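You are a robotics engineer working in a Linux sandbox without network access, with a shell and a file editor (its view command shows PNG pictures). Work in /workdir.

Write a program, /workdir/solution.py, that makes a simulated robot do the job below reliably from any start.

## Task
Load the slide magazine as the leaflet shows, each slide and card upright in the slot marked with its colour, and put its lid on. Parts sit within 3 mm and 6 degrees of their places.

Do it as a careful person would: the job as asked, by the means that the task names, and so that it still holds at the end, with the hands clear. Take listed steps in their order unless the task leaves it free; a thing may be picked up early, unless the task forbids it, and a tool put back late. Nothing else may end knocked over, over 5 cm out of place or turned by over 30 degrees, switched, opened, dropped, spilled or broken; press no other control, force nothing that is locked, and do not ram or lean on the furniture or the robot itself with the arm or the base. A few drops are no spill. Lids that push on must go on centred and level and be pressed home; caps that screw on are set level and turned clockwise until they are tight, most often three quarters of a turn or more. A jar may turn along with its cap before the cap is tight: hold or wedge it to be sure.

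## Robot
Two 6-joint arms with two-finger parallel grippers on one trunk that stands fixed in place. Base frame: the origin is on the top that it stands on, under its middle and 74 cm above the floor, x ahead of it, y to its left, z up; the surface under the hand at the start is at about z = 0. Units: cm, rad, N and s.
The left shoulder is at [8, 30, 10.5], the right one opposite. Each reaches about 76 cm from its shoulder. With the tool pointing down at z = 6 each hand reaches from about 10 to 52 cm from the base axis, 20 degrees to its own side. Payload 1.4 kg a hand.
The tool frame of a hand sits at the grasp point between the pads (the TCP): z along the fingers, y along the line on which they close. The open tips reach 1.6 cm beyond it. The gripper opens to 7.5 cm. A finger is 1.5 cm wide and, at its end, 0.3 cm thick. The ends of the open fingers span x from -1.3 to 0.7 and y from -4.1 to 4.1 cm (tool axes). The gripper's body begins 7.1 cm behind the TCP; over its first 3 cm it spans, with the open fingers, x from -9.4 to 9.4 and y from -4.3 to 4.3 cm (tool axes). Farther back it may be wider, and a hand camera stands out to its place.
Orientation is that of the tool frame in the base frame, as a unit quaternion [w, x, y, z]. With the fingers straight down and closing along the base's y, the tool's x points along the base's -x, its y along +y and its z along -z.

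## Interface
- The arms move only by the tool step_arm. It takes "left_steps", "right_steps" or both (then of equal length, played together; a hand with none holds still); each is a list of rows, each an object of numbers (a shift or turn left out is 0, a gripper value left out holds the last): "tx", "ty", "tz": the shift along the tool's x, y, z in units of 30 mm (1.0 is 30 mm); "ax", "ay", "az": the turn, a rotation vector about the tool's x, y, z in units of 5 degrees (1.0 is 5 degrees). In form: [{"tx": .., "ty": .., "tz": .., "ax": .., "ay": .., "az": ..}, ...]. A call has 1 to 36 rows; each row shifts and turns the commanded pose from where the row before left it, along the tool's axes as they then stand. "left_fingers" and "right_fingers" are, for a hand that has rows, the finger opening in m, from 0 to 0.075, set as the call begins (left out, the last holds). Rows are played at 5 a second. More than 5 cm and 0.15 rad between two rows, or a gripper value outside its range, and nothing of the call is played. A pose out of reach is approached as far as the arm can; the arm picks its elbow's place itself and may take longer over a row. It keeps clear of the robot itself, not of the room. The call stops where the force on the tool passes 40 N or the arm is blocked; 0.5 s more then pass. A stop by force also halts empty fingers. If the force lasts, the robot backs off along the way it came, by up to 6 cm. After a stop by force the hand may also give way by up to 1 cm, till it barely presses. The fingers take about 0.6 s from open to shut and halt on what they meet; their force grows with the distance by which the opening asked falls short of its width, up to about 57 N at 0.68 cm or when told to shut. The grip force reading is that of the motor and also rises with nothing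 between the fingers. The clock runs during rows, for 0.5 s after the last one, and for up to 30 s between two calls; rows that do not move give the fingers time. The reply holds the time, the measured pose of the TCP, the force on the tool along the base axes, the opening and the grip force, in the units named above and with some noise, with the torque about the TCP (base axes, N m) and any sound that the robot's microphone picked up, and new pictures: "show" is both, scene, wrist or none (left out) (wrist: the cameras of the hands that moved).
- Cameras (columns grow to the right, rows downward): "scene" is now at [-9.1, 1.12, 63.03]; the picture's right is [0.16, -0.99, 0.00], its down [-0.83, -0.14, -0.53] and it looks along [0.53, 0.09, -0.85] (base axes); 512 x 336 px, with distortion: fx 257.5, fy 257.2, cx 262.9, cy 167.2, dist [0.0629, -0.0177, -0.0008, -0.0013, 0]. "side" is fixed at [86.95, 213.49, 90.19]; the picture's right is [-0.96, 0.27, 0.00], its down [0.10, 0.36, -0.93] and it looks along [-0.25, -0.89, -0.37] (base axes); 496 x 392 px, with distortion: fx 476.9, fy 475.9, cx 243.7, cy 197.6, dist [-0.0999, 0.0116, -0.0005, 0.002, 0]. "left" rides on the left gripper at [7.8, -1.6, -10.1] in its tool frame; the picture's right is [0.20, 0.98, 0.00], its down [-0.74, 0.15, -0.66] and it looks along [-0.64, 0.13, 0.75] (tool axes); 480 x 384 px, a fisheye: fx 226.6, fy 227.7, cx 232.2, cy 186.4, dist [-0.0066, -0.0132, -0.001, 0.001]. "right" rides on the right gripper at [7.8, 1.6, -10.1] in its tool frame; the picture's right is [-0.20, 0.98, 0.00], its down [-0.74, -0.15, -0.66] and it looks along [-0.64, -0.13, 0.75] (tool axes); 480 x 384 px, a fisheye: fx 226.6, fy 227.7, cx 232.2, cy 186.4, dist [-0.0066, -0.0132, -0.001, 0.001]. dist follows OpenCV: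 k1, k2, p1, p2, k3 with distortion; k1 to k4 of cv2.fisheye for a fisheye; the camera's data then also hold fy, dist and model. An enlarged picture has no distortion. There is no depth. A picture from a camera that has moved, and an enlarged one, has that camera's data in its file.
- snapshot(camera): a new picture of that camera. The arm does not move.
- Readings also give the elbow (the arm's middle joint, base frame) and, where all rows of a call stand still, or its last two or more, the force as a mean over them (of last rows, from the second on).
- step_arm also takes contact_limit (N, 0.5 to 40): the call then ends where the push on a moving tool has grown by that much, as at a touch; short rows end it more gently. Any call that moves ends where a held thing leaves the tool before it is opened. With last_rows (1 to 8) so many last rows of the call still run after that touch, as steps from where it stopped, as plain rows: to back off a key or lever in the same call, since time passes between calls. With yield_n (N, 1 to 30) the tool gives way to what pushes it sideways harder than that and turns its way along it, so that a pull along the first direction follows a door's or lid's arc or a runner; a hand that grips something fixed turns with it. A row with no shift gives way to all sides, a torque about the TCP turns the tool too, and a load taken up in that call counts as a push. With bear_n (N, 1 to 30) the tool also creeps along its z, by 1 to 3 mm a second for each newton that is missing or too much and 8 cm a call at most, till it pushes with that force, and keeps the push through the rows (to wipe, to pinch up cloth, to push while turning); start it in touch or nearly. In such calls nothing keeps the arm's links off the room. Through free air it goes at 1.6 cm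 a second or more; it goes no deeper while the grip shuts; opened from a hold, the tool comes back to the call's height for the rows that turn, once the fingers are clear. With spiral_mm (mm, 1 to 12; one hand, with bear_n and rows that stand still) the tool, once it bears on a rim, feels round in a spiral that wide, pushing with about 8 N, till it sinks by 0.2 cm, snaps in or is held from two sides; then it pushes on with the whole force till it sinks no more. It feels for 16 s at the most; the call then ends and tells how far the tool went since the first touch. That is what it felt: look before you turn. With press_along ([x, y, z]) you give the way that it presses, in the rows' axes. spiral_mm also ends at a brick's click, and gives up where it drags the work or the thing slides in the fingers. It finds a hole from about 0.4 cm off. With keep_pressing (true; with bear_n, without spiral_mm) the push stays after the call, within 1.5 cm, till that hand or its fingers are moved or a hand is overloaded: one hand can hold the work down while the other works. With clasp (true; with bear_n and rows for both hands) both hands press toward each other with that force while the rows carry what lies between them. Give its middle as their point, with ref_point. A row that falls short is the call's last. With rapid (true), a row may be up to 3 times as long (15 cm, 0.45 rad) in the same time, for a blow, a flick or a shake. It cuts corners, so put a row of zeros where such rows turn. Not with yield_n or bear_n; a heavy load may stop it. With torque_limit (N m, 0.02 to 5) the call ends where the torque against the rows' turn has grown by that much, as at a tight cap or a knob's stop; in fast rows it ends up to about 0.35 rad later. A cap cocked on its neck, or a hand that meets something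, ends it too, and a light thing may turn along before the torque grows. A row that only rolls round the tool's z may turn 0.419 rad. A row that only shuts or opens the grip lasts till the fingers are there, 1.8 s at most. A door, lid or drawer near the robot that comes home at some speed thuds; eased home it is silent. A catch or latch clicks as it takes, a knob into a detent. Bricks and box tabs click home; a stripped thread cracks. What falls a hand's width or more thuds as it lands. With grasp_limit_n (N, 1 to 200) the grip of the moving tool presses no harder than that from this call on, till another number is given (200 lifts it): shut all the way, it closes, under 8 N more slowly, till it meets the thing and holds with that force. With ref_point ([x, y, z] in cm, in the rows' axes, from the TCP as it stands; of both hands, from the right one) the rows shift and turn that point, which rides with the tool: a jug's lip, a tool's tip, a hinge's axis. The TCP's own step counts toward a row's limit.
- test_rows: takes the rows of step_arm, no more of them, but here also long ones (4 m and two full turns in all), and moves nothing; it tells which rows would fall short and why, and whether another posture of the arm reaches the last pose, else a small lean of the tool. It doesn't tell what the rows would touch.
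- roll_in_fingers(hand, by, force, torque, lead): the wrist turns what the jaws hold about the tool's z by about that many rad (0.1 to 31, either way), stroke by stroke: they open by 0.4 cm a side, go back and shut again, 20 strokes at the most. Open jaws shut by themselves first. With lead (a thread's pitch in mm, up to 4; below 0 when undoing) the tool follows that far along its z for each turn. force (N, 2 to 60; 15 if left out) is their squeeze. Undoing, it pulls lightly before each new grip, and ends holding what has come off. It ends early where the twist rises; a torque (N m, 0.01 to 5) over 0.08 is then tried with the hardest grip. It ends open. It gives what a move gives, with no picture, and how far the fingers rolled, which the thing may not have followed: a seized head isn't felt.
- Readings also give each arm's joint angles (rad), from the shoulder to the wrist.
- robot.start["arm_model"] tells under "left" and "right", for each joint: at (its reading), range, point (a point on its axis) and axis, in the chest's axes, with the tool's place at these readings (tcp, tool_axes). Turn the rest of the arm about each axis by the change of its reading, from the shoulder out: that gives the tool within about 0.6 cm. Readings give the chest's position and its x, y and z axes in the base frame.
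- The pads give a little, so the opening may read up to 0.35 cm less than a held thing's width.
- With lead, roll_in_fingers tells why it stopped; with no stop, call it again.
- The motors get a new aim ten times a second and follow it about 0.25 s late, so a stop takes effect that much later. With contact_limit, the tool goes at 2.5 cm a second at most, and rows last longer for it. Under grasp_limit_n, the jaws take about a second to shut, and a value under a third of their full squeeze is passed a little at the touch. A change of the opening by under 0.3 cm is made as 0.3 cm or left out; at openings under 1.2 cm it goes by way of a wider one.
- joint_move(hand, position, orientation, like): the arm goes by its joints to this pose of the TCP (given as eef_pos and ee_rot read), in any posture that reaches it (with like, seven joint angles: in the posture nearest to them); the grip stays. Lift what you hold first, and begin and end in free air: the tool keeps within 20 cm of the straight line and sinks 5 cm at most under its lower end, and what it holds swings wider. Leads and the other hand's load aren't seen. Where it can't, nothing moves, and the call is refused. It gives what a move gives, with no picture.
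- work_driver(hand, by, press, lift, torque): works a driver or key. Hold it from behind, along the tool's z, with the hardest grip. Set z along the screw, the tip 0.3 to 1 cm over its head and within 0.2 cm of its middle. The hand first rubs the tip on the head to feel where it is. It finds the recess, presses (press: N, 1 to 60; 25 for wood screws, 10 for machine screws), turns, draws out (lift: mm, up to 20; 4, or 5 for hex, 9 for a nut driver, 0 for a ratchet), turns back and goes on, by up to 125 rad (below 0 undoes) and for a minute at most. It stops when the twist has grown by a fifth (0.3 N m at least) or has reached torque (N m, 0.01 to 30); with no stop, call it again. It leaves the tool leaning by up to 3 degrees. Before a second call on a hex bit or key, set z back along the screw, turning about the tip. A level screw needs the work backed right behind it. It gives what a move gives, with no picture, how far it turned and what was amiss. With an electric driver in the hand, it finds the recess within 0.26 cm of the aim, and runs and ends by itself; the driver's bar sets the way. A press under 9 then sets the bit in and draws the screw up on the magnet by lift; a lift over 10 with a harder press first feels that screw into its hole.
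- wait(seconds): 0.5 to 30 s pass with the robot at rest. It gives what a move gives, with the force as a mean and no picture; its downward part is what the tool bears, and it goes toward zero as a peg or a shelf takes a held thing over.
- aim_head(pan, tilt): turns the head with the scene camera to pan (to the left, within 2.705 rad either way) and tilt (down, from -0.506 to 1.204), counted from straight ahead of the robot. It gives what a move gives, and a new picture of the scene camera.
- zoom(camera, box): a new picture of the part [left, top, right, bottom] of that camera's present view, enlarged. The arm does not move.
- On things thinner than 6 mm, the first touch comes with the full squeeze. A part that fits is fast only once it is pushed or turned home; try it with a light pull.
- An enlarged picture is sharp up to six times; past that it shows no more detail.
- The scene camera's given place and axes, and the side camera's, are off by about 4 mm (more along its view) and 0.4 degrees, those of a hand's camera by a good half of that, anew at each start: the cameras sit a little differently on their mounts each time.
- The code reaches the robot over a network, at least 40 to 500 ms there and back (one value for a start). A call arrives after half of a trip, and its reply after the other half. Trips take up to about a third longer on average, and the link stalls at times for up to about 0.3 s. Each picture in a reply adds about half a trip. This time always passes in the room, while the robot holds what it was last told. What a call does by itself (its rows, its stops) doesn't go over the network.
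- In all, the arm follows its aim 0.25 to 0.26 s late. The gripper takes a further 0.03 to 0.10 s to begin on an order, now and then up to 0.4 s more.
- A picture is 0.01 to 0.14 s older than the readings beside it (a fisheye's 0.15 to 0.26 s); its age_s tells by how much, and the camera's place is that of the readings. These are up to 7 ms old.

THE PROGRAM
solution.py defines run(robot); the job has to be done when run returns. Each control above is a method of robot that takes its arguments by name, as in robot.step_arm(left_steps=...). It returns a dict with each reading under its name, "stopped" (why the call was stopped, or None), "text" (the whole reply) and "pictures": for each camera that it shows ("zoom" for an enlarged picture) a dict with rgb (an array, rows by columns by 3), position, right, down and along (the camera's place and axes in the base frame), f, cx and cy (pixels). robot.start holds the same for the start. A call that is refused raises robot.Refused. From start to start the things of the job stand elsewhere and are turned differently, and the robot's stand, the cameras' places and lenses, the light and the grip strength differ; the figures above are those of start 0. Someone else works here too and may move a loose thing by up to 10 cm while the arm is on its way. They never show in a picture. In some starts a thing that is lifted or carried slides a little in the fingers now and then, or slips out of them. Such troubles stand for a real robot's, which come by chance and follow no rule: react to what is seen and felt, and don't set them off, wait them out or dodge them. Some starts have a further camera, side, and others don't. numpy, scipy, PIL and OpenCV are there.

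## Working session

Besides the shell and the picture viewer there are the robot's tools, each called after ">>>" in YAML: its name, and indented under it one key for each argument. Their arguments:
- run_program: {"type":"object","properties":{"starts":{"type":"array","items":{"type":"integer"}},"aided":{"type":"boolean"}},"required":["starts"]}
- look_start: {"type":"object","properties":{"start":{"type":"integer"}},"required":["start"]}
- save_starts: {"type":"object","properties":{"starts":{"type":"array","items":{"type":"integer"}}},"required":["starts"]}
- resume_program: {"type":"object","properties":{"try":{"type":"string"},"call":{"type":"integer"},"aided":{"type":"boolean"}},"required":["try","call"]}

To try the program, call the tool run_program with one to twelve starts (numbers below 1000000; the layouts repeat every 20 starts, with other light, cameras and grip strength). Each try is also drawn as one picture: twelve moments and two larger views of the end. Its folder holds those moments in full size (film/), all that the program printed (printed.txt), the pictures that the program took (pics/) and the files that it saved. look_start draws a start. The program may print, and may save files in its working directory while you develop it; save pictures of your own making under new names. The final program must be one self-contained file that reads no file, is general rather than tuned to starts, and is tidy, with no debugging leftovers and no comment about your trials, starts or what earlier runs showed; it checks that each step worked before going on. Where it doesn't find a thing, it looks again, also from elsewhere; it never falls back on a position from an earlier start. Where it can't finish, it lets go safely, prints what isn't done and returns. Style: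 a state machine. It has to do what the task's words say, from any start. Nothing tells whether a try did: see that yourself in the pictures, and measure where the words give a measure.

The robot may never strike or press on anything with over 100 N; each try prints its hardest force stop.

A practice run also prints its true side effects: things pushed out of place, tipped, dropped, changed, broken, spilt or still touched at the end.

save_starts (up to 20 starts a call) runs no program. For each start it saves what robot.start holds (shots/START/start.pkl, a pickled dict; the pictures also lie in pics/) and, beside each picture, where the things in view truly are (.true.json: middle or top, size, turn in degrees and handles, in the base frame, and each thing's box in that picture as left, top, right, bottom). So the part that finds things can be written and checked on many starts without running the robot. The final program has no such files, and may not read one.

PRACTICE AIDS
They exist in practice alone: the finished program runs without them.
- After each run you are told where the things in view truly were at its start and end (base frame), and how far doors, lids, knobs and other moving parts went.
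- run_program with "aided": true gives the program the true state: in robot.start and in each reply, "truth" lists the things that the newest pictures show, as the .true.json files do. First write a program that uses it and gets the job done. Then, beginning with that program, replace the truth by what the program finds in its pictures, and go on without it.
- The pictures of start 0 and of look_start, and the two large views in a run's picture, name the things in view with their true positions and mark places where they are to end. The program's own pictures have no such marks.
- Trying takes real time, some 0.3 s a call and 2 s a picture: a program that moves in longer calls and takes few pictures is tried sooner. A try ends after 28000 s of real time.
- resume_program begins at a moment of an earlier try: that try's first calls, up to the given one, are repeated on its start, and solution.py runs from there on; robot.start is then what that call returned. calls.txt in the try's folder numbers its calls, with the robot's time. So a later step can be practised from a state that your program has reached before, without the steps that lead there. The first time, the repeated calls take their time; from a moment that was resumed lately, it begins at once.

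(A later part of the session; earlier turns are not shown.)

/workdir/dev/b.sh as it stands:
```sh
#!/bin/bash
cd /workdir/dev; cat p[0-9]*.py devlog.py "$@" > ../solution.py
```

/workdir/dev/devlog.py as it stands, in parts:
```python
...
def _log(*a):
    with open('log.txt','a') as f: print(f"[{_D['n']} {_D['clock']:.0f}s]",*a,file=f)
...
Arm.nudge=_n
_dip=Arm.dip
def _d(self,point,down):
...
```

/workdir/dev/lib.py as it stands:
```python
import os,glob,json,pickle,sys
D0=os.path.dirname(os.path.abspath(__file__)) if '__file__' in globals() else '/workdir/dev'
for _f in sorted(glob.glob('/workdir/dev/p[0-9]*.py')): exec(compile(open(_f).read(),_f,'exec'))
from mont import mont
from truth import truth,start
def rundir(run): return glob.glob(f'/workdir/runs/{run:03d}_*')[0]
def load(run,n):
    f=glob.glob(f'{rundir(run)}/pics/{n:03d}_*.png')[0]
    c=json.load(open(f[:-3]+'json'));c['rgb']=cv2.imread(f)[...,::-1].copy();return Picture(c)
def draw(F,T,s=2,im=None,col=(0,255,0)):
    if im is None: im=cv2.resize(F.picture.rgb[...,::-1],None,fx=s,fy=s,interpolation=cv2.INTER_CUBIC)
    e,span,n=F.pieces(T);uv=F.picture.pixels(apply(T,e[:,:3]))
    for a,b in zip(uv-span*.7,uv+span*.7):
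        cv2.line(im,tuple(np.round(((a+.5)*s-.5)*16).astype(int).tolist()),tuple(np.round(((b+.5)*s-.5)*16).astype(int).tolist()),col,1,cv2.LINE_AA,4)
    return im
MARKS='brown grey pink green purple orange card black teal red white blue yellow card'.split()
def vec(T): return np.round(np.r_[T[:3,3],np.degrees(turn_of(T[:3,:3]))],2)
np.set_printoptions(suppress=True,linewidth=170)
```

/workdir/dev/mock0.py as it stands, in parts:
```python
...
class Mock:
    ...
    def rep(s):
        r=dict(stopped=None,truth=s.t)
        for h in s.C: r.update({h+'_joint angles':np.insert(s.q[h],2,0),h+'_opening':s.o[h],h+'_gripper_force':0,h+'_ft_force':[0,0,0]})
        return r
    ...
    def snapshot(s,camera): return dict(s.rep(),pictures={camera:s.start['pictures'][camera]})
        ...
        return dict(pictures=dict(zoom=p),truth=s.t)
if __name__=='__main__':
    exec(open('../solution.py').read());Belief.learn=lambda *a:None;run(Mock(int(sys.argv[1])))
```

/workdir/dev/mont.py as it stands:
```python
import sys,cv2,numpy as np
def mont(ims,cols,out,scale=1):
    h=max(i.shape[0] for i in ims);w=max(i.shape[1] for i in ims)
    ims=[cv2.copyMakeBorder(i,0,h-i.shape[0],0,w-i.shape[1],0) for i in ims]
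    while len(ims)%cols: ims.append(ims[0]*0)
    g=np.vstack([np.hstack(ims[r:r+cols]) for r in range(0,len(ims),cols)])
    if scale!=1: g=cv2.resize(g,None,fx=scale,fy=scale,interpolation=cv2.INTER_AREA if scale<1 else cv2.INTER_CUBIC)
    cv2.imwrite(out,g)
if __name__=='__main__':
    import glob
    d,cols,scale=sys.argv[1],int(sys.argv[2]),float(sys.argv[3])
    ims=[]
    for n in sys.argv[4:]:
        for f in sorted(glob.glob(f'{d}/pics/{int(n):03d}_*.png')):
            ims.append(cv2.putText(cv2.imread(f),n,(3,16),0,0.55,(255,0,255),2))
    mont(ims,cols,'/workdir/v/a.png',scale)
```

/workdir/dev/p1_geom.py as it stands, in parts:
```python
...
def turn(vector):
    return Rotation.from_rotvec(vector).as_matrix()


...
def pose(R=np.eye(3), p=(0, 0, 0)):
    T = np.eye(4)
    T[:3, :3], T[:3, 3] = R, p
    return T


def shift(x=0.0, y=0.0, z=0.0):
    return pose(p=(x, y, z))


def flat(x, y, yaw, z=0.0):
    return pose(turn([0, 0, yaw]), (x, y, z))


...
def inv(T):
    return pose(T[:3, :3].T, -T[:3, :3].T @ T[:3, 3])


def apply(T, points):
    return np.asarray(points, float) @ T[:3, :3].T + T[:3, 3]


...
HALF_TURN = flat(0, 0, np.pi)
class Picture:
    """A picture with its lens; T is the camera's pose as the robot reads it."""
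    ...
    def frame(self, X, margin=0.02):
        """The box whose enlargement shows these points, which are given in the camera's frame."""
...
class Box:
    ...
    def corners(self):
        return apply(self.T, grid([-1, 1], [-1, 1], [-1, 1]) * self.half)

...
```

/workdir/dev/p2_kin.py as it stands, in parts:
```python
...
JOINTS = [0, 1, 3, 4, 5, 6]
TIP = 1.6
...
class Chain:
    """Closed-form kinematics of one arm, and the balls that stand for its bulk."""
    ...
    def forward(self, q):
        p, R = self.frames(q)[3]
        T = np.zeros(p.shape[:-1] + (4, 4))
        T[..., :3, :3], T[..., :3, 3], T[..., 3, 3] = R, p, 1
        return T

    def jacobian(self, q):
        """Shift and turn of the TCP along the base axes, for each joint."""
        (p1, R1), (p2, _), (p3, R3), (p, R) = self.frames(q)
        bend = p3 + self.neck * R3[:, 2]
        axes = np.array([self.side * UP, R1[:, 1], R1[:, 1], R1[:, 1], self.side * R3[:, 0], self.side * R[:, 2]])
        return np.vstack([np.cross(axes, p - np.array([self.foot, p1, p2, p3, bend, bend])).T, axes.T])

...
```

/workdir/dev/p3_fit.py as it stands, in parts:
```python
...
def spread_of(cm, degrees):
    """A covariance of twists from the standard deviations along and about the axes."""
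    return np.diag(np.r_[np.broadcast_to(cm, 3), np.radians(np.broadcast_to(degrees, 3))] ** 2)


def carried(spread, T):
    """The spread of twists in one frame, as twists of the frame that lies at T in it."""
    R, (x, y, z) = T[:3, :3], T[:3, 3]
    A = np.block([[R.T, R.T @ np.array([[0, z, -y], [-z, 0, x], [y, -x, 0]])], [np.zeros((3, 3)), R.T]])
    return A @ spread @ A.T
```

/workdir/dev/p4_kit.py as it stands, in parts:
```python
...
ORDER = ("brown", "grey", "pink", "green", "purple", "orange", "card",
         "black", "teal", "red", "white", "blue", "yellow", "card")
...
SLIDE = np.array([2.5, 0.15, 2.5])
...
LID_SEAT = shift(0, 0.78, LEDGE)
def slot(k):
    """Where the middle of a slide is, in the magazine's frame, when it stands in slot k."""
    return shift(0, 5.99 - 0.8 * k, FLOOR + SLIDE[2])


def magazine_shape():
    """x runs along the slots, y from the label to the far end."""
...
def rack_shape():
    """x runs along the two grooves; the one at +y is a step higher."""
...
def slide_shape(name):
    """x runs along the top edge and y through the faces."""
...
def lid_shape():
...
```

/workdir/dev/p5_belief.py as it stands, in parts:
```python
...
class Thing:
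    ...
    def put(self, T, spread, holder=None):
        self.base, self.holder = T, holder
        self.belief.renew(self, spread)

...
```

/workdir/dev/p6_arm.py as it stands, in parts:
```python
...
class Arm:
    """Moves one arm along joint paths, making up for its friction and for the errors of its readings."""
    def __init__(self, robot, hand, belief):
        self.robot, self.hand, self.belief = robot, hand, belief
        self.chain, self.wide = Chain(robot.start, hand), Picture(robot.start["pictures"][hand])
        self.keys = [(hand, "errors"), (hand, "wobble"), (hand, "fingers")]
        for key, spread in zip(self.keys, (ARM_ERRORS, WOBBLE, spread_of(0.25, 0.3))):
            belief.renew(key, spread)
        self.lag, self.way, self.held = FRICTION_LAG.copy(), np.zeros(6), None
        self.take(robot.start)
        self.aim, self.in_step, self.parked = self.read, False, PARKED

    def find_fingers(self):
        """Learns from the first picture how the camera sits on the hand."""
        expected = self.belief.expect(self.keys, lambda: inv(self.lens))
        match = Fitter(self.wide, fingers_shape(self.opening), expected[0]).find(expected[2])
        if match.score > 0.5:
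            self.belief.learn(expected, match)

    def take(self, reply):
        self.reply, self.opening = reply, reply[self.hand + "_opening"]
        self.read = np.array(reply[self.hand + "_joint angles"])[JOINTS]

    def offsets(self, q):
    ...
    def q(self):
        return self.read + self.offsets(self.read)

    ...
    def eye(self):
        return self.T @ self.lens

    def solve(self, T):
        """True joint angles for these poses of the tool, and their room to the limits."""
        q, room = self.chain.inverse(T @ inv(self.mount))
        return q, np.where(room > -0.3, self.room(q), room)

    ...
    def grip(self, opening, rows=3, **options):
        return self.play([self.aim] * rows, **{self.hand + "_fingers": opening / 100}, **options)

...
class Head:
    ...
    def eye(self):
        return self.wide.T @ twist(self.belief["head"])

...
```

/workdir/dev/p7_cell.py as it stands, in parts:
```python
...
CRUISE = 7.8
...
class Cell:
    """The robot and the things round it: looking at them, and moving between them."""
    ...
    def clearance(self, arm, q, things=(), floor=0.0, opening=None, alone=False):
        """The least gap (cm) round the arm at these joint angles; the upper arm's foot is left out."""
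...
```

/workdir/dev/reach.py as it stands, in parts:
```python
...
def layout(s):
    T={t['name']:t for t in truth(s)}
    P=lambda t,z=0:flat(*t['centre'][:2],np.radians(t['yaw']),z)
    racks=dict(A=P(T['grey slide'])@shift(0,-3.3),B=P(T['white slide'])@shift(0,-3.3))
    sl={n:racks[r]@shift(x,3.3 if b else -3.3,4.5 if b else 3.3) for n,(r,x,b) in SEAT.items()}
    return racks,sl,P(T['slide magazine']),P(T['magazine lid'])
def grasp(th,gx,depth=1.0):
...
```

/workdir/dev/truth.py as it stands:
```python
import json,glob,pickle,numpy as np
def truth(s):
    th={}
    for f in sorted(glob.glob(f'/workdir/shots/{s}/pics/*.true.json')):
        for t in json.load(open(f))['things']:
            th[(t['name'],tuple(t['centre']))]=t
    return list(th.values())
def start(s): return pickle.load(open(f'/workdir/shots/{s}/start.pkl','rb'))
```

```bash
cd /workdir/dev; sed -e 's/  */ /g' ../runs/016_start8/log.txt
```

```text
[2 6s] go pose-j [ 0 2 -1 2 1 0] pic-j [ 2 -2 4 0 2 3] later-j [0 0 0 0 0 0] cm pose [-0.02 -0. -0.04] pic [-0.11 -0.03 -0.03] lag [ 10 19 -19 1 16 13]
[3 10s] dip pose-j [ 0 2 -5 2 0 1] pic-j [ 3 -2 1 0 2 3] later-j [ 0 0 -1 0 0 0] cm pose [ 0.06 -0.04 0.07] pic [-0.04 -0.08 0.04] lag [ 4 18 -9 -1 7 6]
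[4 13s] dip pose-j [ 1 2 -4 2 1 2] pic-j [ 2 -1 3 -1 2 2] later-j [0 0 0 0 0 0] cm pose [ 0.03 -0.04 0.01] pic [-0.05 -0.04 -0.02] lag [ 4 25 -9 -1 7 6]
[5 16s] back pose-j [ 0 0 0 -1 -1 0] pic-j [ 3 -2 4 -1 1 3] later-j [0 0 0 0 0 0] cm pose [ 0.01 -0.03 -0.02] pic [-0.1 -0.07 -0.04] lag [ 4 -21 -10 -11 7 6]
[6 20s] dip pose-j [ 1 1 0 -1 -1 0] pic-j [4 0 1 0 2 3] later-j [0 2 0 0 0 0] cm pose [ 0.02 -0.06 -0.02] pic [-0.06 -0.11 -0.03] lag [ 4 21 -9 -2 7 6]
[7 24s] dip pose-j [ 1 1 -2 0 3 1] pic-j [ 3 -2 3 -1 2 3] later-j [0 0 0 0 0 0] cm pose [ 0.04 -0.04 0.02] pic [-0.08 -0.08 -0.02] lag [ 4 20 -9 -2 7 6]
[8 27s] back pose-j [ 1 0 -1 0 0 1] pic-j [3 0 1 0 2 2] later-j [0 0 0 0 0 0] cm pose [ 0.01 -0.05 0.02] pic [-0.05 -0.08 -0.01] lag [ 4 -19 -10 8 7 6]
[9 31s] go pose-j [ 1 2 -2 0 -1 -1] pic-j [5 1 2 1 2 3] later-j [ 2 0 1 -4 0 -2] cm pose [ 0.01 -0.05 -0.02] pic [-0.1 -0.12 -0.07] lag [ 5 -13 8 -8 20 12]
[10 34s] dip pose-j [ 0 1 0 0 0 -1] pic-j [4 1 1 4 2 4] later-j [0 0 0 0 0 0] cm pose [-0. 0.01 -0.03] pic [-0.13 -0.07 -0.05] lag [ 4 23 6 -6 7 3]
[11 38s] dip pose-j [ 0 0 0 0 0 -1] pic-j [5 1 2 3 2 5] later-j [0 0 2 0 0 0] cm pose [-0.03 -0.01 -0.02] pic [-0.13 -0.1 -0.08] lag [ 4 23 4 -6 7 3]
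[12 41s] back pose-j [-1 2 -2 2 1 3] pic-j [4 1 1 2 3 5] later-j [ 0 0 -2 0 0 0] cm pose [0.04 0.03 0.01] pic [-0.07 -0.07 -0.04] lag [ 4 -22 -12 -6 -9 -8]
[13 45s] dip pose-j [ 1 1 -3 4 1 2] pic-j [4 0 0 3 2 3] later-j [ 0 0 -1 0 0 0] cm pose [ 0. -0.02 0.04] pic [-0.09 -0.08 0.02] lag [ 3 17 -9 -6 -7 -6]
[14 49s] dip pose-j [1 0 0 0 0 0] pic-j [5 1 1 3 2 5] later-j [0 0 0 0 0 0] cm pose [-0.02 -0.02 0.01] pic [-0.12 -0.11 -0.03] lag [ 4 23 -9 1 -6 -2]
[15 52s] back pose-j [ 1 2 -3 3 0 -1] pic-j [5 0 1 3 3 4] later-j [0 0 0 0 0 0] cm pose [-0.01 -0.03 0.02] pic [-0.11 -0.1 -0.03] lag [ 4 -13 -10 14 -11 -2]
[16 57s] go pose-j [ 1 2 -1 0 0 3] pic-j [ 9 -1 1 2 2 11] later-j [-2 0 1 2 0 2] cm pose [ 0.04 -0.03 -0.01] pic [-0.04 -0.11 0. ] lag [ 0 -10 18 4 -10 13]
[17 60s] dip pose-j [ 1 1 -1 1 0 2] pic-j [8 0 0 2 2 9] later-j [0 0 0 0 0 0] cm pose [ 0.02 -0.02 0.01] pic [-0.02 -0.09 0.01] lag [-2 10 7 4 -6 6]
[18 63s] dip pose-j [ 1 2 -2 1 0 1] pic-j [ 9 -1 0 1 2 8] later-j [0 0 0 0 0 0] cm pose [ 0.04 -0.03 0.02] pic [-0. -0.12 0.02] lag [-2 11 6 1 -5 4]
[19 66s] back pose-j [ 1 2 0 0 -2 2] pic-j [10 -1 2 2 1 11] later-j [ 0 0 0 0 -2 0] cm pose [ 0.02 -0.05 -0.02] pic [-0.05 -0.15 -0.03] lag [ -5 -6 5 -11 -9 -7]
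[20 70s] dip pose-j [ 3 -1 1 -2 0 3] pic-j [10 -1 -1 2 2 9] later-j [0 0 0 0 0 0] cm pose [ 0.03 -0.05 0. ] pic [-0.01 -0.12 0.02] lag [-4 7 5 -8 -7 -6]
[21 73s] dip pose-j [ 1 1 -1 0 -1 0] pic-j [10 0 -1 3 2 9] later-j [0 0 0 0 0 0] cm pose [ 0.02 -0.04 -0.01] pic [-0.03 -0.14 0.01] lag [ 0 12 5 -6 -6 -4]
[22 76s] back pose-j [ 2 3 -1 0 0 3] pic-j [11 0 0 2 3 11] later-j [0 0 0 0 0 0] cm pose [ 0.04 -0.03 -0.02] pic [-0.01 -0.13 0. ] lag [ 1 -5 3 -13 -11 2]
```

```bash
cd /workdir/runs; python3 - <<'EOF'
import json,glob,numpy as np
for d in ('003_start0','005_start7','016_start8'):
    print(d)
    for f in sorted(glob.glob(d+'/pics/*.json'))[:22]:
        j=json.load(open(f))
        if 'position' in j and j['position'][2]<45: print('  ',f.split('/')[-1],j['position'],j['along'],j.get('f'))
EOF
cd ../dev; python3 - <<'EOF'
from lib import *
for s in range(6):
    for h in('left','right'):
        print(s,h,vec(Chain(start(s),h).camera),np.round(Chain(start(s),h).tool,2))
EOF
```

```text
003_start0
   000_left.json [31.95, 27.84, 21.76] [0.6401, 0.1257, -0.7579] 226.6
   000_right.json [32.14, -27.87, 22.65] [0.6357, -0.1314, -0.7607] 226.6
005_start7
   000_left.json [31.96, 27.9, 21.76] [0.6394, 0.1264, -0.7585] 226.6
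   000_right.json [8.58, -52.09, 22.7] [0.6297, -0.1353, -0.7651] 226.6
   000_side.json [-51.08, 10.01, 43.81] [0.9025, -0.2553, -0.3468] 371.4
   005_zoom.json [25.18, -15.57, 13.48] [0.8794, -0.4743, -0.0419] 348.6
   007_zoom.json [27.95, -17.64, 21.9] [0.5337, -0.4349, -0.7253] 571.3
   010_zoom.json [32.84, -12.62, 20.73] [0.5603, -0.4797, -0.6752] 472.0
   012_zoom.json [36.51, -9.37, 19.97] [0.4147, -0.6602, -0.6262] 480.7
   015_zoom.json [32.88, -9.87, 16.15] [0.3003, -0.9408, -0.1572] 326.4
   017_zoom.json [34.96, -10.47, 21.68] [0.3277, -0.6494, -0.6862] 552.7
   020_zoom.json [34.0, -9.14, 15.07] [0.2869, -0.9504, -0.1203] 316.9
   022_zoom.json [32.34, -10.56, 17.28] [0.407, -0.8511, -0.3316] 434.0
   025_zoom.json [29.58, -11.87, 14.39] [0.8463, -0.5313, -0.0394] 196.4
   027_zoom.json [34.14, -7.71, 16.11] [0.2349, -0.9402, -0.2465] 442.8
   030_zoom.json [36.85, -6.84, 18.39] [0.2107, -0.8931, -0.3975] 498.0
   032_zoom.json [26.43, -14.99, 17.07] [0.8086, -0.4981, -0.3132] 423.4
   035_zoom.json [32.69, -12.71, 20.9] [0.3452, -0.7012, -0.6239] 518.0
   037_zoom.json [33.15, -9.45, 20.49] [0.3111, -0.8009, -0.5116] 520.0
   039_zoom.json [32.36, -8.44, 20.62] [0.3406, -0.7883, -0.5124] 551.2
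   042_zoom.json [31.71, -7.67, 20.61] [0.3634, -0.7779, -0.5126] 575.4
   044_zoom.json [32.31, -8.37, 20.62] [0.3422, -0.7883, -0.5113] 541.3
   046_zoom.json [33.03, -9.17, 20.6] [0.3168, -0.7993, -0.5107] 520.0
016_start8
   000_left.json [11.25, 50.94, 21.61] [0.6323, 0.1379, -0.7623] 226.6
   000_right.json [32.06, -27.9, 22.79] [0.6329, -0.1295, -0.7633] 226.6
   004_zoom.json [36.25, 6.0, 18.95] [0.5318, 0.692, -0.4881] 1786.7
   007_zoom.json [36.4, 5.91, 18.34] [0.5243, 0.6954, -0.4915] 1786.7
   011_zoom.json [36.5, 5.9, 17.87] [0.5189, 0.6981, -0.4933] 1786.7
   015_zoom.json [36.31, 5.95, 18.77] [0.5308, 0.6921, -0.4892] 1786.7
   018_zoom.json [36.52, 5.82, 18.29] [0.5276, 0.694, -0.49] 1786.7
   022_zoom.json [36.63, 5.79, 17.62] [0.5191, 0.6979, -0.4934] 1786.7
   026_zoom.json [36.31, 5.95, 18.72] [0.5295, 0.6929, -0.4894] 1786.7
   029_zoom.json [32.35, 6.36, 14.72] [0.6129, 0.7721, -0.1678] 1786.7
   033_zoom.json [32.4, 6.28, 14.26] [0.6113, 0.7733, -0.1685] 1786.7
   037_zoom.json [32.44, 6.23, 13.76] [0.6097, 0.7744, -0.169] 1786.7
   040_zoom.json [32.49, 6.22, 14.71] [0.6135, 0.7714, -0.169] 1786.7
   044_zoom.json [32.56, 6.14, 14.15] [0.6122, 0.7723, -0.1693] 1786.7
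   047_zoom.json [32.72, 6.03, 13.67] [0.6113, 0.7729, -0.1699] 1786.7
   051_zoom.json [32.49, 6.16, 14.94] [0.6169, 0.769, -0.1677] 1786.7
   055_zoom.json [25.43, 19.48, 20.81] [-0.195, 0.7499, -0.6322] 1786.7
   058_zoom.json [25.71, 19.51, 20.33] [-0.214, 0.7499, -0.626] 1786.7
   062_zoom.json [25.91, 19.48, 19.89] [-0.2304, 0.75, -0.62] 1786.7
   065_zoom.json [25.32, 19.48, 20.92] [-0.1904, 0.7493, -0.6344] 1786.7
0 left [  7.8   -1.67  -9.94 -34.36 -28.    74.73] [ 4.4   0.01 16.63]
0 right [  7.85   1.63 -10.1  -29.49 -36.27  96.85] [ 4.41 -0.01 16.63]
1 left [  7.83  -1.59  -9.95 -34.37 -28.05  74.77] [ 4.39 -0.   16.63]
1 right [  7.81   1.59 -10.1  -29.52 -36.33  96.88] [ 4.39 -0.   16.63]
2 left [  7.88  -1.61  -9.91 -34.32 -27.99  74.76] [ 4.4  -0.   16.63]
2 right [  7.8    1.62 -10.13 -29.46 -36.28  96.88] [ 4.4   0.   16.62]
3 left [  7.84  -1.63  -9.92 -34.22 -28.09  74.65] [ 4.4  -0.   16.64]
3 right [  7.81   1.67 -10.11 -29.43 -36.37  96.75] [ 4.4   0.   16.63]
4 left [  7.83  -1.65  -9.95 -34.32 -27.9   74.83] [ 4.4  -0.   16.63]
4 right [  7.85   1.64 -10.12 -29.44 -36.17  96.91] [ 4.4   0.01 16.62]
5 left [  7.8   -1.57  -9.98 -34.44 -28.    74.7 ] [ 4.4   0.   16.64]
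5 right [  7.83   1.63 -10.12 -29.6  -36.22  96.83] [ 4.4   0.   16.63]
```

```bash
cd /workdir/dev; python3 - <<'EOF'
s=open('p6_arm.py').read()
s=s.replace('''        """Learns from the first picture how the camera sits on the hand."""
''','''        """Learns from a picture at rest how the camera sits on the hand."""
        self.take(self.robot.wait(seconds=1))
        self.wide = Picture(self.robot.snapshot(camera=self.hand)["pictures"][self.hand])
        self.chain.camera = inv(self.chain.forward(self.read)) @ self.wide.T
''')
s=s.replace('''        self.read = np.array(reply[self.hand + "_joint angles"])[JOINTS]
''','''        q = np.array(reply[self.hand + "_joint angles"])[JOINTS]
        off = reply[self.hand + "_eef_pos"] - self.chain.forward(q)[:3, 3]
        self.read = q + np.linalg.pinv(self.chain.jacobian(q)[:3], 0.05) @ off
''')
open('p6_arm.py','w').write(s)
s=open('mock0.py').read()
s=s.replace("h+'_opening':s.o[h],","h+'_eef_pos':s.C[h].forward(s.q[h])[:3,3],h+'_opening':s.o[h],")
open('mock0.py','w').write(s)
s=open('devlog.py').read()
s=s.replace("_dip=Arm.dip","""_pic=Arm.picture
def _p(self,*a):
    T=self.T;r=_pic(self,*a);d=self.T[:3,3]-T[:3,3]
    if np.abs(d).max()>.04: _log('    creep',np.round(d,2))
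    return r
Arm.picture=_p
_dip=Arm.dip""")
open('devlog.py','w').write(s)
EOF
sed -e 's/  */ /g' ../runs/015_start2/log.txt > /tmp/l.txt;  grep -E "INSERT|dip|RELEASE|CHOOSE|STOP|SOUND" /tmp/l.txt | cut -c1-120 | tail -22;  grep -E " s=0\.[0-4]" /tmp/l.txt | cut -c1-110
```

```text
[265 478s] INSERT left red op=0.23 off=[-0.04 -0.16 2.39 -2.13 0.14 -0.2 ]
[266 481s] dip 0.64 [-0.04 -0.25 2.39 -2.13 0.14 -0.2 ] -> [-0.05 0.05 1.77 0.29 -0.08 -0.2 ] [ 2 42 0 0 0 2] lag [ 4 -8
[270 486s] RELEASE left red op=0.23 off=[0.01 0.03 0.91 0.27 0.02 0.07]
[274 491s] CHOOSE left red op=0.82 off=[ 0.06 0. -0.01 -0.07 0.32 0.01]
[289 524s] INSERT right white op=0.23 off=[-0.05 -0.03 2.87 0.84 0.11 -0.87]
[290 527s] dip 1.56 [-0.05 0. 2.87 0.84 0.11 -0.87] -> [ 0.03 -0.04 2. 0.52 -0.62 -0.91] [ 0 14 2 -2 0 1] lag [-3 -6 1 -
[291 529s] dip 1.10 [ 0.03 -0.04 2. 0.52 -0.62 -0.91] -> [-0. -0.09 1.8 0.35 -0.74 -0.78] [ 0 5 -2 0 -3 0] lag [-2 29 -1
[292 532s] dip 0.90 [-0. -0.09 1.8 0.35 -0.74 -0.78] -> [-0.01 -0.09 1.8 0.36 -0.74 -0.78] [0 0 0 0 0 0] lag [-2 30 1 -6
[293 534s] dip 0.90 [-0.01 -0.09 1.8 0.36 -0.74 -0.78] -> [-0.02 -0.08 1.72 0.34 -0.79 -0.78] [ 0 2 -1 0 0 0] lag [-2 32
[294 536s] dip 0.82 [-0.02 -0.08 1.72 0.34 -0.79 -0.78] -> [ 0.03 -0.1 1.69 0.3 -0.89 -0.78] [0 0 0 2 0 0] lag [-2 30 2 
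[296 536s] RELEASE right white op=0.23 off=[-0.12 0.08 1.85 0.37 -0.71 -0.75]
[300 541s] CHOOSE right white op=0.86 off=[ 0.04 -0.01 -0.02 0.21 0.17 0.15]
[320 577s] INSERT right blue op=0.2 off=[-0.07 0.05 2.46 0.24 0.27 0.12]
[321 579s] dip 1.18 [-0.08 0.06 2.46 0.24 0.27 0.12] -> [ 0.01 -0.08 1.62 -0.27 -0.41 0.2 ] [ 0 12 5 -3 -4 2] lag [ -3 -
[322 581s] dip 0.72 [ 0.01 -0.08 1.62 -0.27 -0.41 0.2 ] -> [ 0.08 -0.15 0.98 -0.56 -0.95 0.27] [ 0 11 0 0 -2 0] lag [-3 
[324 581s] RELEASE right blue op=0.2 off=[-0.07 0.01 1.11 -0.45 -0.81 0.3 ]
[328 587s] CHOOSE right blue op=0.99 off=[ 0.03 -0.02 -0.01 0.28 0.25 0.01]
[346 618s] INSERT right yellow op=0.2 off=[-0.24 -0.01 2.9 0.69 0.61 -0.49]
[347 621s] dip 1.59 [-0.27 0.02 2.9 0.69 0.61 -0.49] -> [-0.13 -0.03 1.84 0.39 -0.39 -0.36] [ 0 17 2 0 -1 -2] lag [ -4 2
[348 623s] dip 0.94 [-0.13 -0.03 1.84 0.39 -0.39 -0.36] -> [-0.14 0.1 1.87 0.43 -0.28 -0.48] [-2 0 0 -2 0 0] lag [ -2 27
[350 623s] RELEASE right yellow op=0.2 off=[-0.19 0.26 1.99 0.53 -0.25 -0.48]
[354 628s] CHOOSE right yellow op=0.99 off=[ 0.1 0.41 -0.21 1.13 6.68 -7.73]
[20 44s] #6 rack s=0.47 c=0.85 n=79 d=[-0.03 -0.03 0.01 0.12 0.02 0.04] sd=[0.08 0.08 0.09] 0.6s
[46 86s] #21 brown s=0.39 c=0.00 n=12 d=[-0.03 0.11 -0.01 -2.2 -0.1 0.07] sd=[0.07 0.06 0.05] 0.1s
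[98 182s] #58 rack s=0.40 c=0.82 n=50 d=[-0.05 -0.01 0.02 -0.03 -0.03 -0.02] sd=[0.08 0.07 0.05] 0.5s
[147 268s] #87 rack s=0.46 c=0.75 n=62 d=[ 0.14 -0.05 -0.06 0.08 -0.34 0.06] sd=[0.07 0.06 0.06] 0.5s
[171 310s] #103 rack s=0.45 c=0.78 n=75 d=[-0.06 -0.03 0.03 0.08 -0.3 -0.04] sd=[0.07 0.07 0.05] 0.6s
[200 366s] #126 rack s=0.39 c=0.92 n=74 d=[ 0.08 0.01 -0.08 0.04 -0.19 0.14] sd=[0.07 0.06 0.06] 0.5s
[225 406s] #145 rack s=0.42 c=0.80 n=78 d=[ 0.08 -0. -0.07 0.02 -0.35 0.16] sd=[0.07 0.06 0.06] 0.5s
[279 506s] #176 rack s=0.39 c=0.57 n=86 d=[ 0. -0.03 0.02 0.06 0.08 -0.05] sd=[0.08 0.07 0.07] 0.6s
[304 550s] #194 rack s=0.46 c=0.78 n=125 d=[-0.02 -0.05 0.04 -0.08 0.1 -0.14] sd=[0.09 0.07 0.07] 0.5s
[332 596s] #213 rack s=0.49 c=0.68 n=95 d=[ 0.06 -0.05 -0.05 0.06 -0.13 -0.11] sd=[0.09 0.07 0.06] 0.5s
[354 628s] #226 yellow s=0.24 c=0.00 n=18 d=[-0.02 0.03 0.02 -0.56 -0.16 0.1 ] sd=[0.07 0.06 0.05] 0.1s
```

```bash
cd /workdir/dev; cat > p8_plan.py <<'EOF'

# ---------------------------------------------------------------- parts, grips and plans

PADS = shift(0, 0, 1)
TILTS = np.radians(np.arange(-45, 76, 5))


class Grip:
    """A way to hold a part: the fingertips reach down to the level low, tilted about the line that they close on."""

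    def __init__(self, yaw, tilt, along, low, width, opening, force, cost):
        R = turn([0, tilt, 0]) @ np.diag([1.0, -1, -1])
        self.T = flat(0, 0, yaw) @ pose(R, (along, 0, low + 0.65 * abs(np.sin(tilt))) - R @ (0.08, 0, TIP))
        self.width, self.opening, self.force, self.cost = width, opening, force, cost + (tilt - 0.2) ** 2

    def spread(self, cm, degrees):
        """The spread of a held part's pose that goes with this spread between the pads."""
        return carried(spread_of(cm, degrees), inv(self.T @ PADS))


def family(yaw, *rest):
    """Grips that differ in their tilt, and in the side that the camera is on."""
    return [Grip(yaw + side, tilt, *rest) for side in (0, np.pi) for tilt in TILTS]


class Part(Thing):
    """A thing that goes to its seat on the magazine. Heights are those of its foot above the seat."""

    done, tries = False, 0

    def rise(self, T):
        """How far it has to be lifted from the pose T to pass over everything."""
        return CRUISE + 0.4 - apply(T, self.shape.corners())[:, 2].min()


class Slide(Part):
    foot, mouth, free, aside = np.array([0, 0, -SLIDE[2]]), 1.9, 0.9, -0.6
    seated = carried(spread_of([0.06, 0.03, 0.03], [1.2, 0.5, 0.5]), shift(0, 0, 1.6))

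    def families(self):
        faces = family(0, 0, 1.4, 0.3, 2.4, 30, 0) + family(0, 1.5, 1.4, 0.3, 2.4, 30, 0.4)
        return [faces, family(np.pi / 2, 0, 1.3, 5.0, 7.0, 3 if self.name == "card" else 15, 6 if self.name == "card" else 3)]


class Lid(Part):
    foot, mouth, free, aside, seat = np.zeros(3), 1.15, 0.5, 0.0, LID_SEAT
    seated = spread_of([0.04, 0.04, 0.3], [1.5, 2, 0.4])

    def families(self):
        return [family(np.pi / 2, 0, 5.85, 1.16, 4.0, 50, 0), family(0, 0, 5.85, 4.8, 7.5, 50, 0.6)]


class Plan:
    """An arm takes a part by a grip to a seat, which is given in the frame of a base, or else on the table."""

    def __init__(self, arm, part, grip, base, seat, cost):
        self.arm, self.part, self.grip, self.base, self.seat, self.cost = arm, part, grip, base, seat, cost

    def taking(self, height=0.0):
        return shift(0, 0, height) @ self.part.T @ self.grip.T

    def placing(self, height=0.0, aside=0.0):
        held = inv(self.part.local) if self.part.holder is self.arm else self.grip.T
        return (self.base.T if self.base else np.eye(4)) @ shift(0, aside, height) @ self.seat @ held

    def foot(self):
        """The held part's foot, in the tool frame."""
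        return apply(self.part.local, self.part.foot)

    def height(self):
        return apply(self.arm.T, self.foot())[2] - apply(self.placing(), self.foot())[2]


class Planner:
    """Picks the arm and the grip for a part."""

    def __init__(self, cell, part):
        self.cell, self.part, self.others = cell, part, [thing for thing in cell.things if thing is not part]

    def effort(self, arm, T, grips, heights, opening):
        """How hard it is for the arm to hold the part at these heights over the pose T, with each of the grips."""
        held = np.array([grip.T for grip in grips])
        q, room = arm.solve(np.array([shift(0, 0, height) @ T @ held for height in heights]))
        gap, reached = np.full(room.shape, -1.0), room > 0
        if reached.any():
            gap[reached] = self.cell.clearance(arm, q[reached], self.others, opening=opening, alone=True)
        cost = np.where((room < 0.06) | (gap < 0), np.inf, 0.05 / np.maximum(room, 0.01) + 0.3 / np.maximum(gap + 0.2, 0.01))
        return cost[:-1].max(0) + np.minimum(0.3 * cost[-1], 1.5)

    def taking(self, arm, T, grips):
        return self.effort(arm, T, grips, (0, 3.0, self.part.rise(T)), grips[0].opening) + [grip.cost for grip in grips]

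    def direct(self, T):
        """The best plan that takes the part from the pose T to its seat."""
        part, magazine, plans = self.part, self.cell.magazine, []
        for arm in self.cell.arms:
            far = max(0, np.linalg.norm(magazine.T[:3, 3] - arm.chain.foot) - 40) / 10
            for grips in part.families():
                taking = self.taking(arm, T, grips)
                for seat in (part.seat, part.seat @ HALF_TURN):
                    goal = magazine.T @ seat
                    over = part.rise(goal)
                    heights = (part.free + 0.5, part.mouth + 1.7 if part.aside else over, over)
                    costs = taking + self.effort(arm, goal, grips, heights, grips[0].width) + far + 0.5 * (not arm.tuned)
                    plans.append(Plan(arm, part, grips[costs.argmin()], magazine, seat, costs.min()))
        return min(plans, key=lambda plan: plan.cost)
EOF
cat > pl.py <<'EOF'
"""plans for all layouts from the truth"""
from lib import *
import reach
from mock0 import Mock
def build(s):
    racks,sl,mag,lid=reach.layout(s);c=Cell(Mock(s));S=np.eye(6)*1e-6
    for a in c.arms: a.read=a.parked.copy();a.tuned=True
    add=lambda cls,n,sh,T,h=None:(c.things.append(cls(c.belief,n,sh,T,S,h)),c.things[-1])[1]
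    c.magazine=add(Thing,'magazine',magazine_shape(),mag);c.lid=add(Lid,'lid',lid_shape(),lid)
    for T in racks.values(): add(Thing,'rack',rack_shape(),T)
    c.slides=[add(Slide,n,slide_shape(n),sl[m]) for n,m in zip(ORDER,reach.RORDER)]
    for k,p in enumerate(c.slides): p.seat=slot(k)
    return c
def describe(p):
    if p.cost==np.inf: return f'!!!!{p.part.name}'
    z=p.grip.T[:3,2];x=p.grip.T[:3,0];t=np.degrees(np.arcsin(-x[2]))
    return f"{p.part.name[:3]}:{p.arm.hand[0]}{t:.0f}{'E' if p.grip.width>2 else ''}"+(f'({p.cost:.1f})' if p.cost>2.5 else '')
if __name__=='__main__':
  for s in [int(a) for a in sys.argv[1:]] or range(19):
    c=build(s);out=[]
    for part in c.slides+[c.lid]:
        p=Planner(c,part).direct(part.T);out.append(describe(p));part.put(part.seat,np.eye(6)*1e-6,c.magazine)
    print(s,' '.join(out))
EOF
sed -i 's/self.aim, self.in_step, self.parked = self.read, False, PARKED/self.aim, self.in_step, self.tuned, self.parked = self.read, False, False, PARKED/' p6_arm.py; time python3 pl.py
```

```text
0 bro:l25 gre:l35 pin:l30 gre:l25 pur:l25 ora:l45 car:l35 bla:l35 tea:l15 red:l45 whi:l25 blu:l25 yel:l20 car:l25 lid:l30E
1 bro:l25 gre:l50 pin:l40 gre:l30 pur:l25 ora:l55 car:l40 bla:l30(2.6) tea:l15 red:l60 whi:l25 blu:l25 yel:l20 car:l25 lid:l30
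2 bro:l-5 gre:l15 pin:l15 gre:l15 pur:l15 ora:l15 car:l15 bla:l10E(4.0) tea:l10 red:l15 whi:l10 blu:l5 yel:l15 car:l15 lid:l15
3 bro:l30 gre:l30 pin:l30 gre:l30 pur:l30 ora:l40 car:l30 bla:r40(3.7) tea:l20 red:l40 whi:l25 blu:l25 yel:l25 car:l25 lid:l30
4 bro:r15 gre:r25 pin:r15 gre:r20 pur:r35 ora:r25 car:r25 bla:r45 tea:r25 red:r25 whi:r25 blu:r25 yel:r25 car:r35 lid:r40
5 bro:r20 gre:r20 pin:r20 gre:r20 pur:r35 ora:r25 car:r25 bla:r45 tea:r25 red:r25 whi:r30 blu:r25 yel:r25 car:r40 lid:r65
6 bro:l30 gre:l45 pin:l35 gre:l30 pur:l30 ora:l45(3.2) car:l40 bla:l35 tea:l15 red:l55 whi:l25 blu:l25 yel:l20 car:l25 lid:l45E
7 bro:r20 gre:r25 pin:r15 gre:r20 pur:r40 ora:r25 car:r25 bla:r45 tea:r25 red:r25 whi:r30 blu:r30 yel:r25 car:r40 lid:r55
8 bro:l30 gre:l45 pin:l40 gre:l30 pur:l30 ora:l45 car:l35 bla:l30(2.6) tea:l25 red:l55 whi:l25 blu:l25 yel:l25 car:l25 lid:l40
9 bro:r-35 gre:r-25 pin:r-25 gre:r-20 pur:r65E(4.7) ora:r30 car:r25 bla:r35 tea:r40 red:r25 whi:r50 blu:r45 yel:r30 car:r55 lid:r25
10 bro:l40 gre:l50E(4.2) pin:l70(3.0) gre:l45 pur:l25 ora:l60 car:l55 bla:l35 tea:l15 red:l65E(4.6) whi:l20 blu:l20 yel:l20 car:l20 lid:l30E
11 bro:l30 gre:l45 pin:l35 gre:l30 pur:l25 ora:l55 car:l45 bla:l35 tea:l25 red:l55 whi:l25 blu:l25 yel:l25 car:l25 lid:l45
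12 bro:l25 gre:l30 pin:l30 gre:l25 pur:l25 ora:l40 car:l30 bla:l35 tea:l25 red:l45 whi:l25 blu:l25 yel:l25 car:l25 lid:l40
13 bro:r20 gre:r35 pin:r25 gre:r30 pur:r20 ora:l25 car:l20 bla:l45 tea:r15 red:l20 whi:r15 blu:r15 yel:r15 car:r15 lid:r25
14 bro:l-35 gre:l-35 pin:l-30 gre:l45 pur:l35 ora:l35 car:l30 bla:l30(2.7) tea:l20 red:l45 whi:l25 blu:l25 yel:l20 car:l25 lid:r45E(4.9)
15 bro:l25 gre:l40 pin:l35 gre:l30 pur:l30 ora:l45 car:l30 bla:l40 tea:l25 red:l50 whi:l25 blu:l25 yel:l25 car:l25 lid:l30
16 bro:l35 gre:l-45(4.0) pin:l-40(3.4) gre:l40 pur:l30 ora:l55 car:l50 bla:l30(2.6) tea:l20 red:l60E(4.4) whi:l25 blu:l25 yel:l25 car:l25 lid:l35
17 bro:r15 gre:r15 pin:r15 gre:r10 !!!!purple ora:r5 car:r5 bla:r15E(4.2) tea:r5 red:r5 !!!!white !!!!blue yel:r10 !!!!card !!!!lid
18 bro:l25 gre:l30 pin:l25 gre:l25 pur:l25 ora:l30 car:l25 bla:l35 tea:l20 red:l30 whi:l25 blu:l25 yel:l20 car:l20 lid:l35
real	0m48.056s
user	0m48.075s
sys	0m0.126s
```

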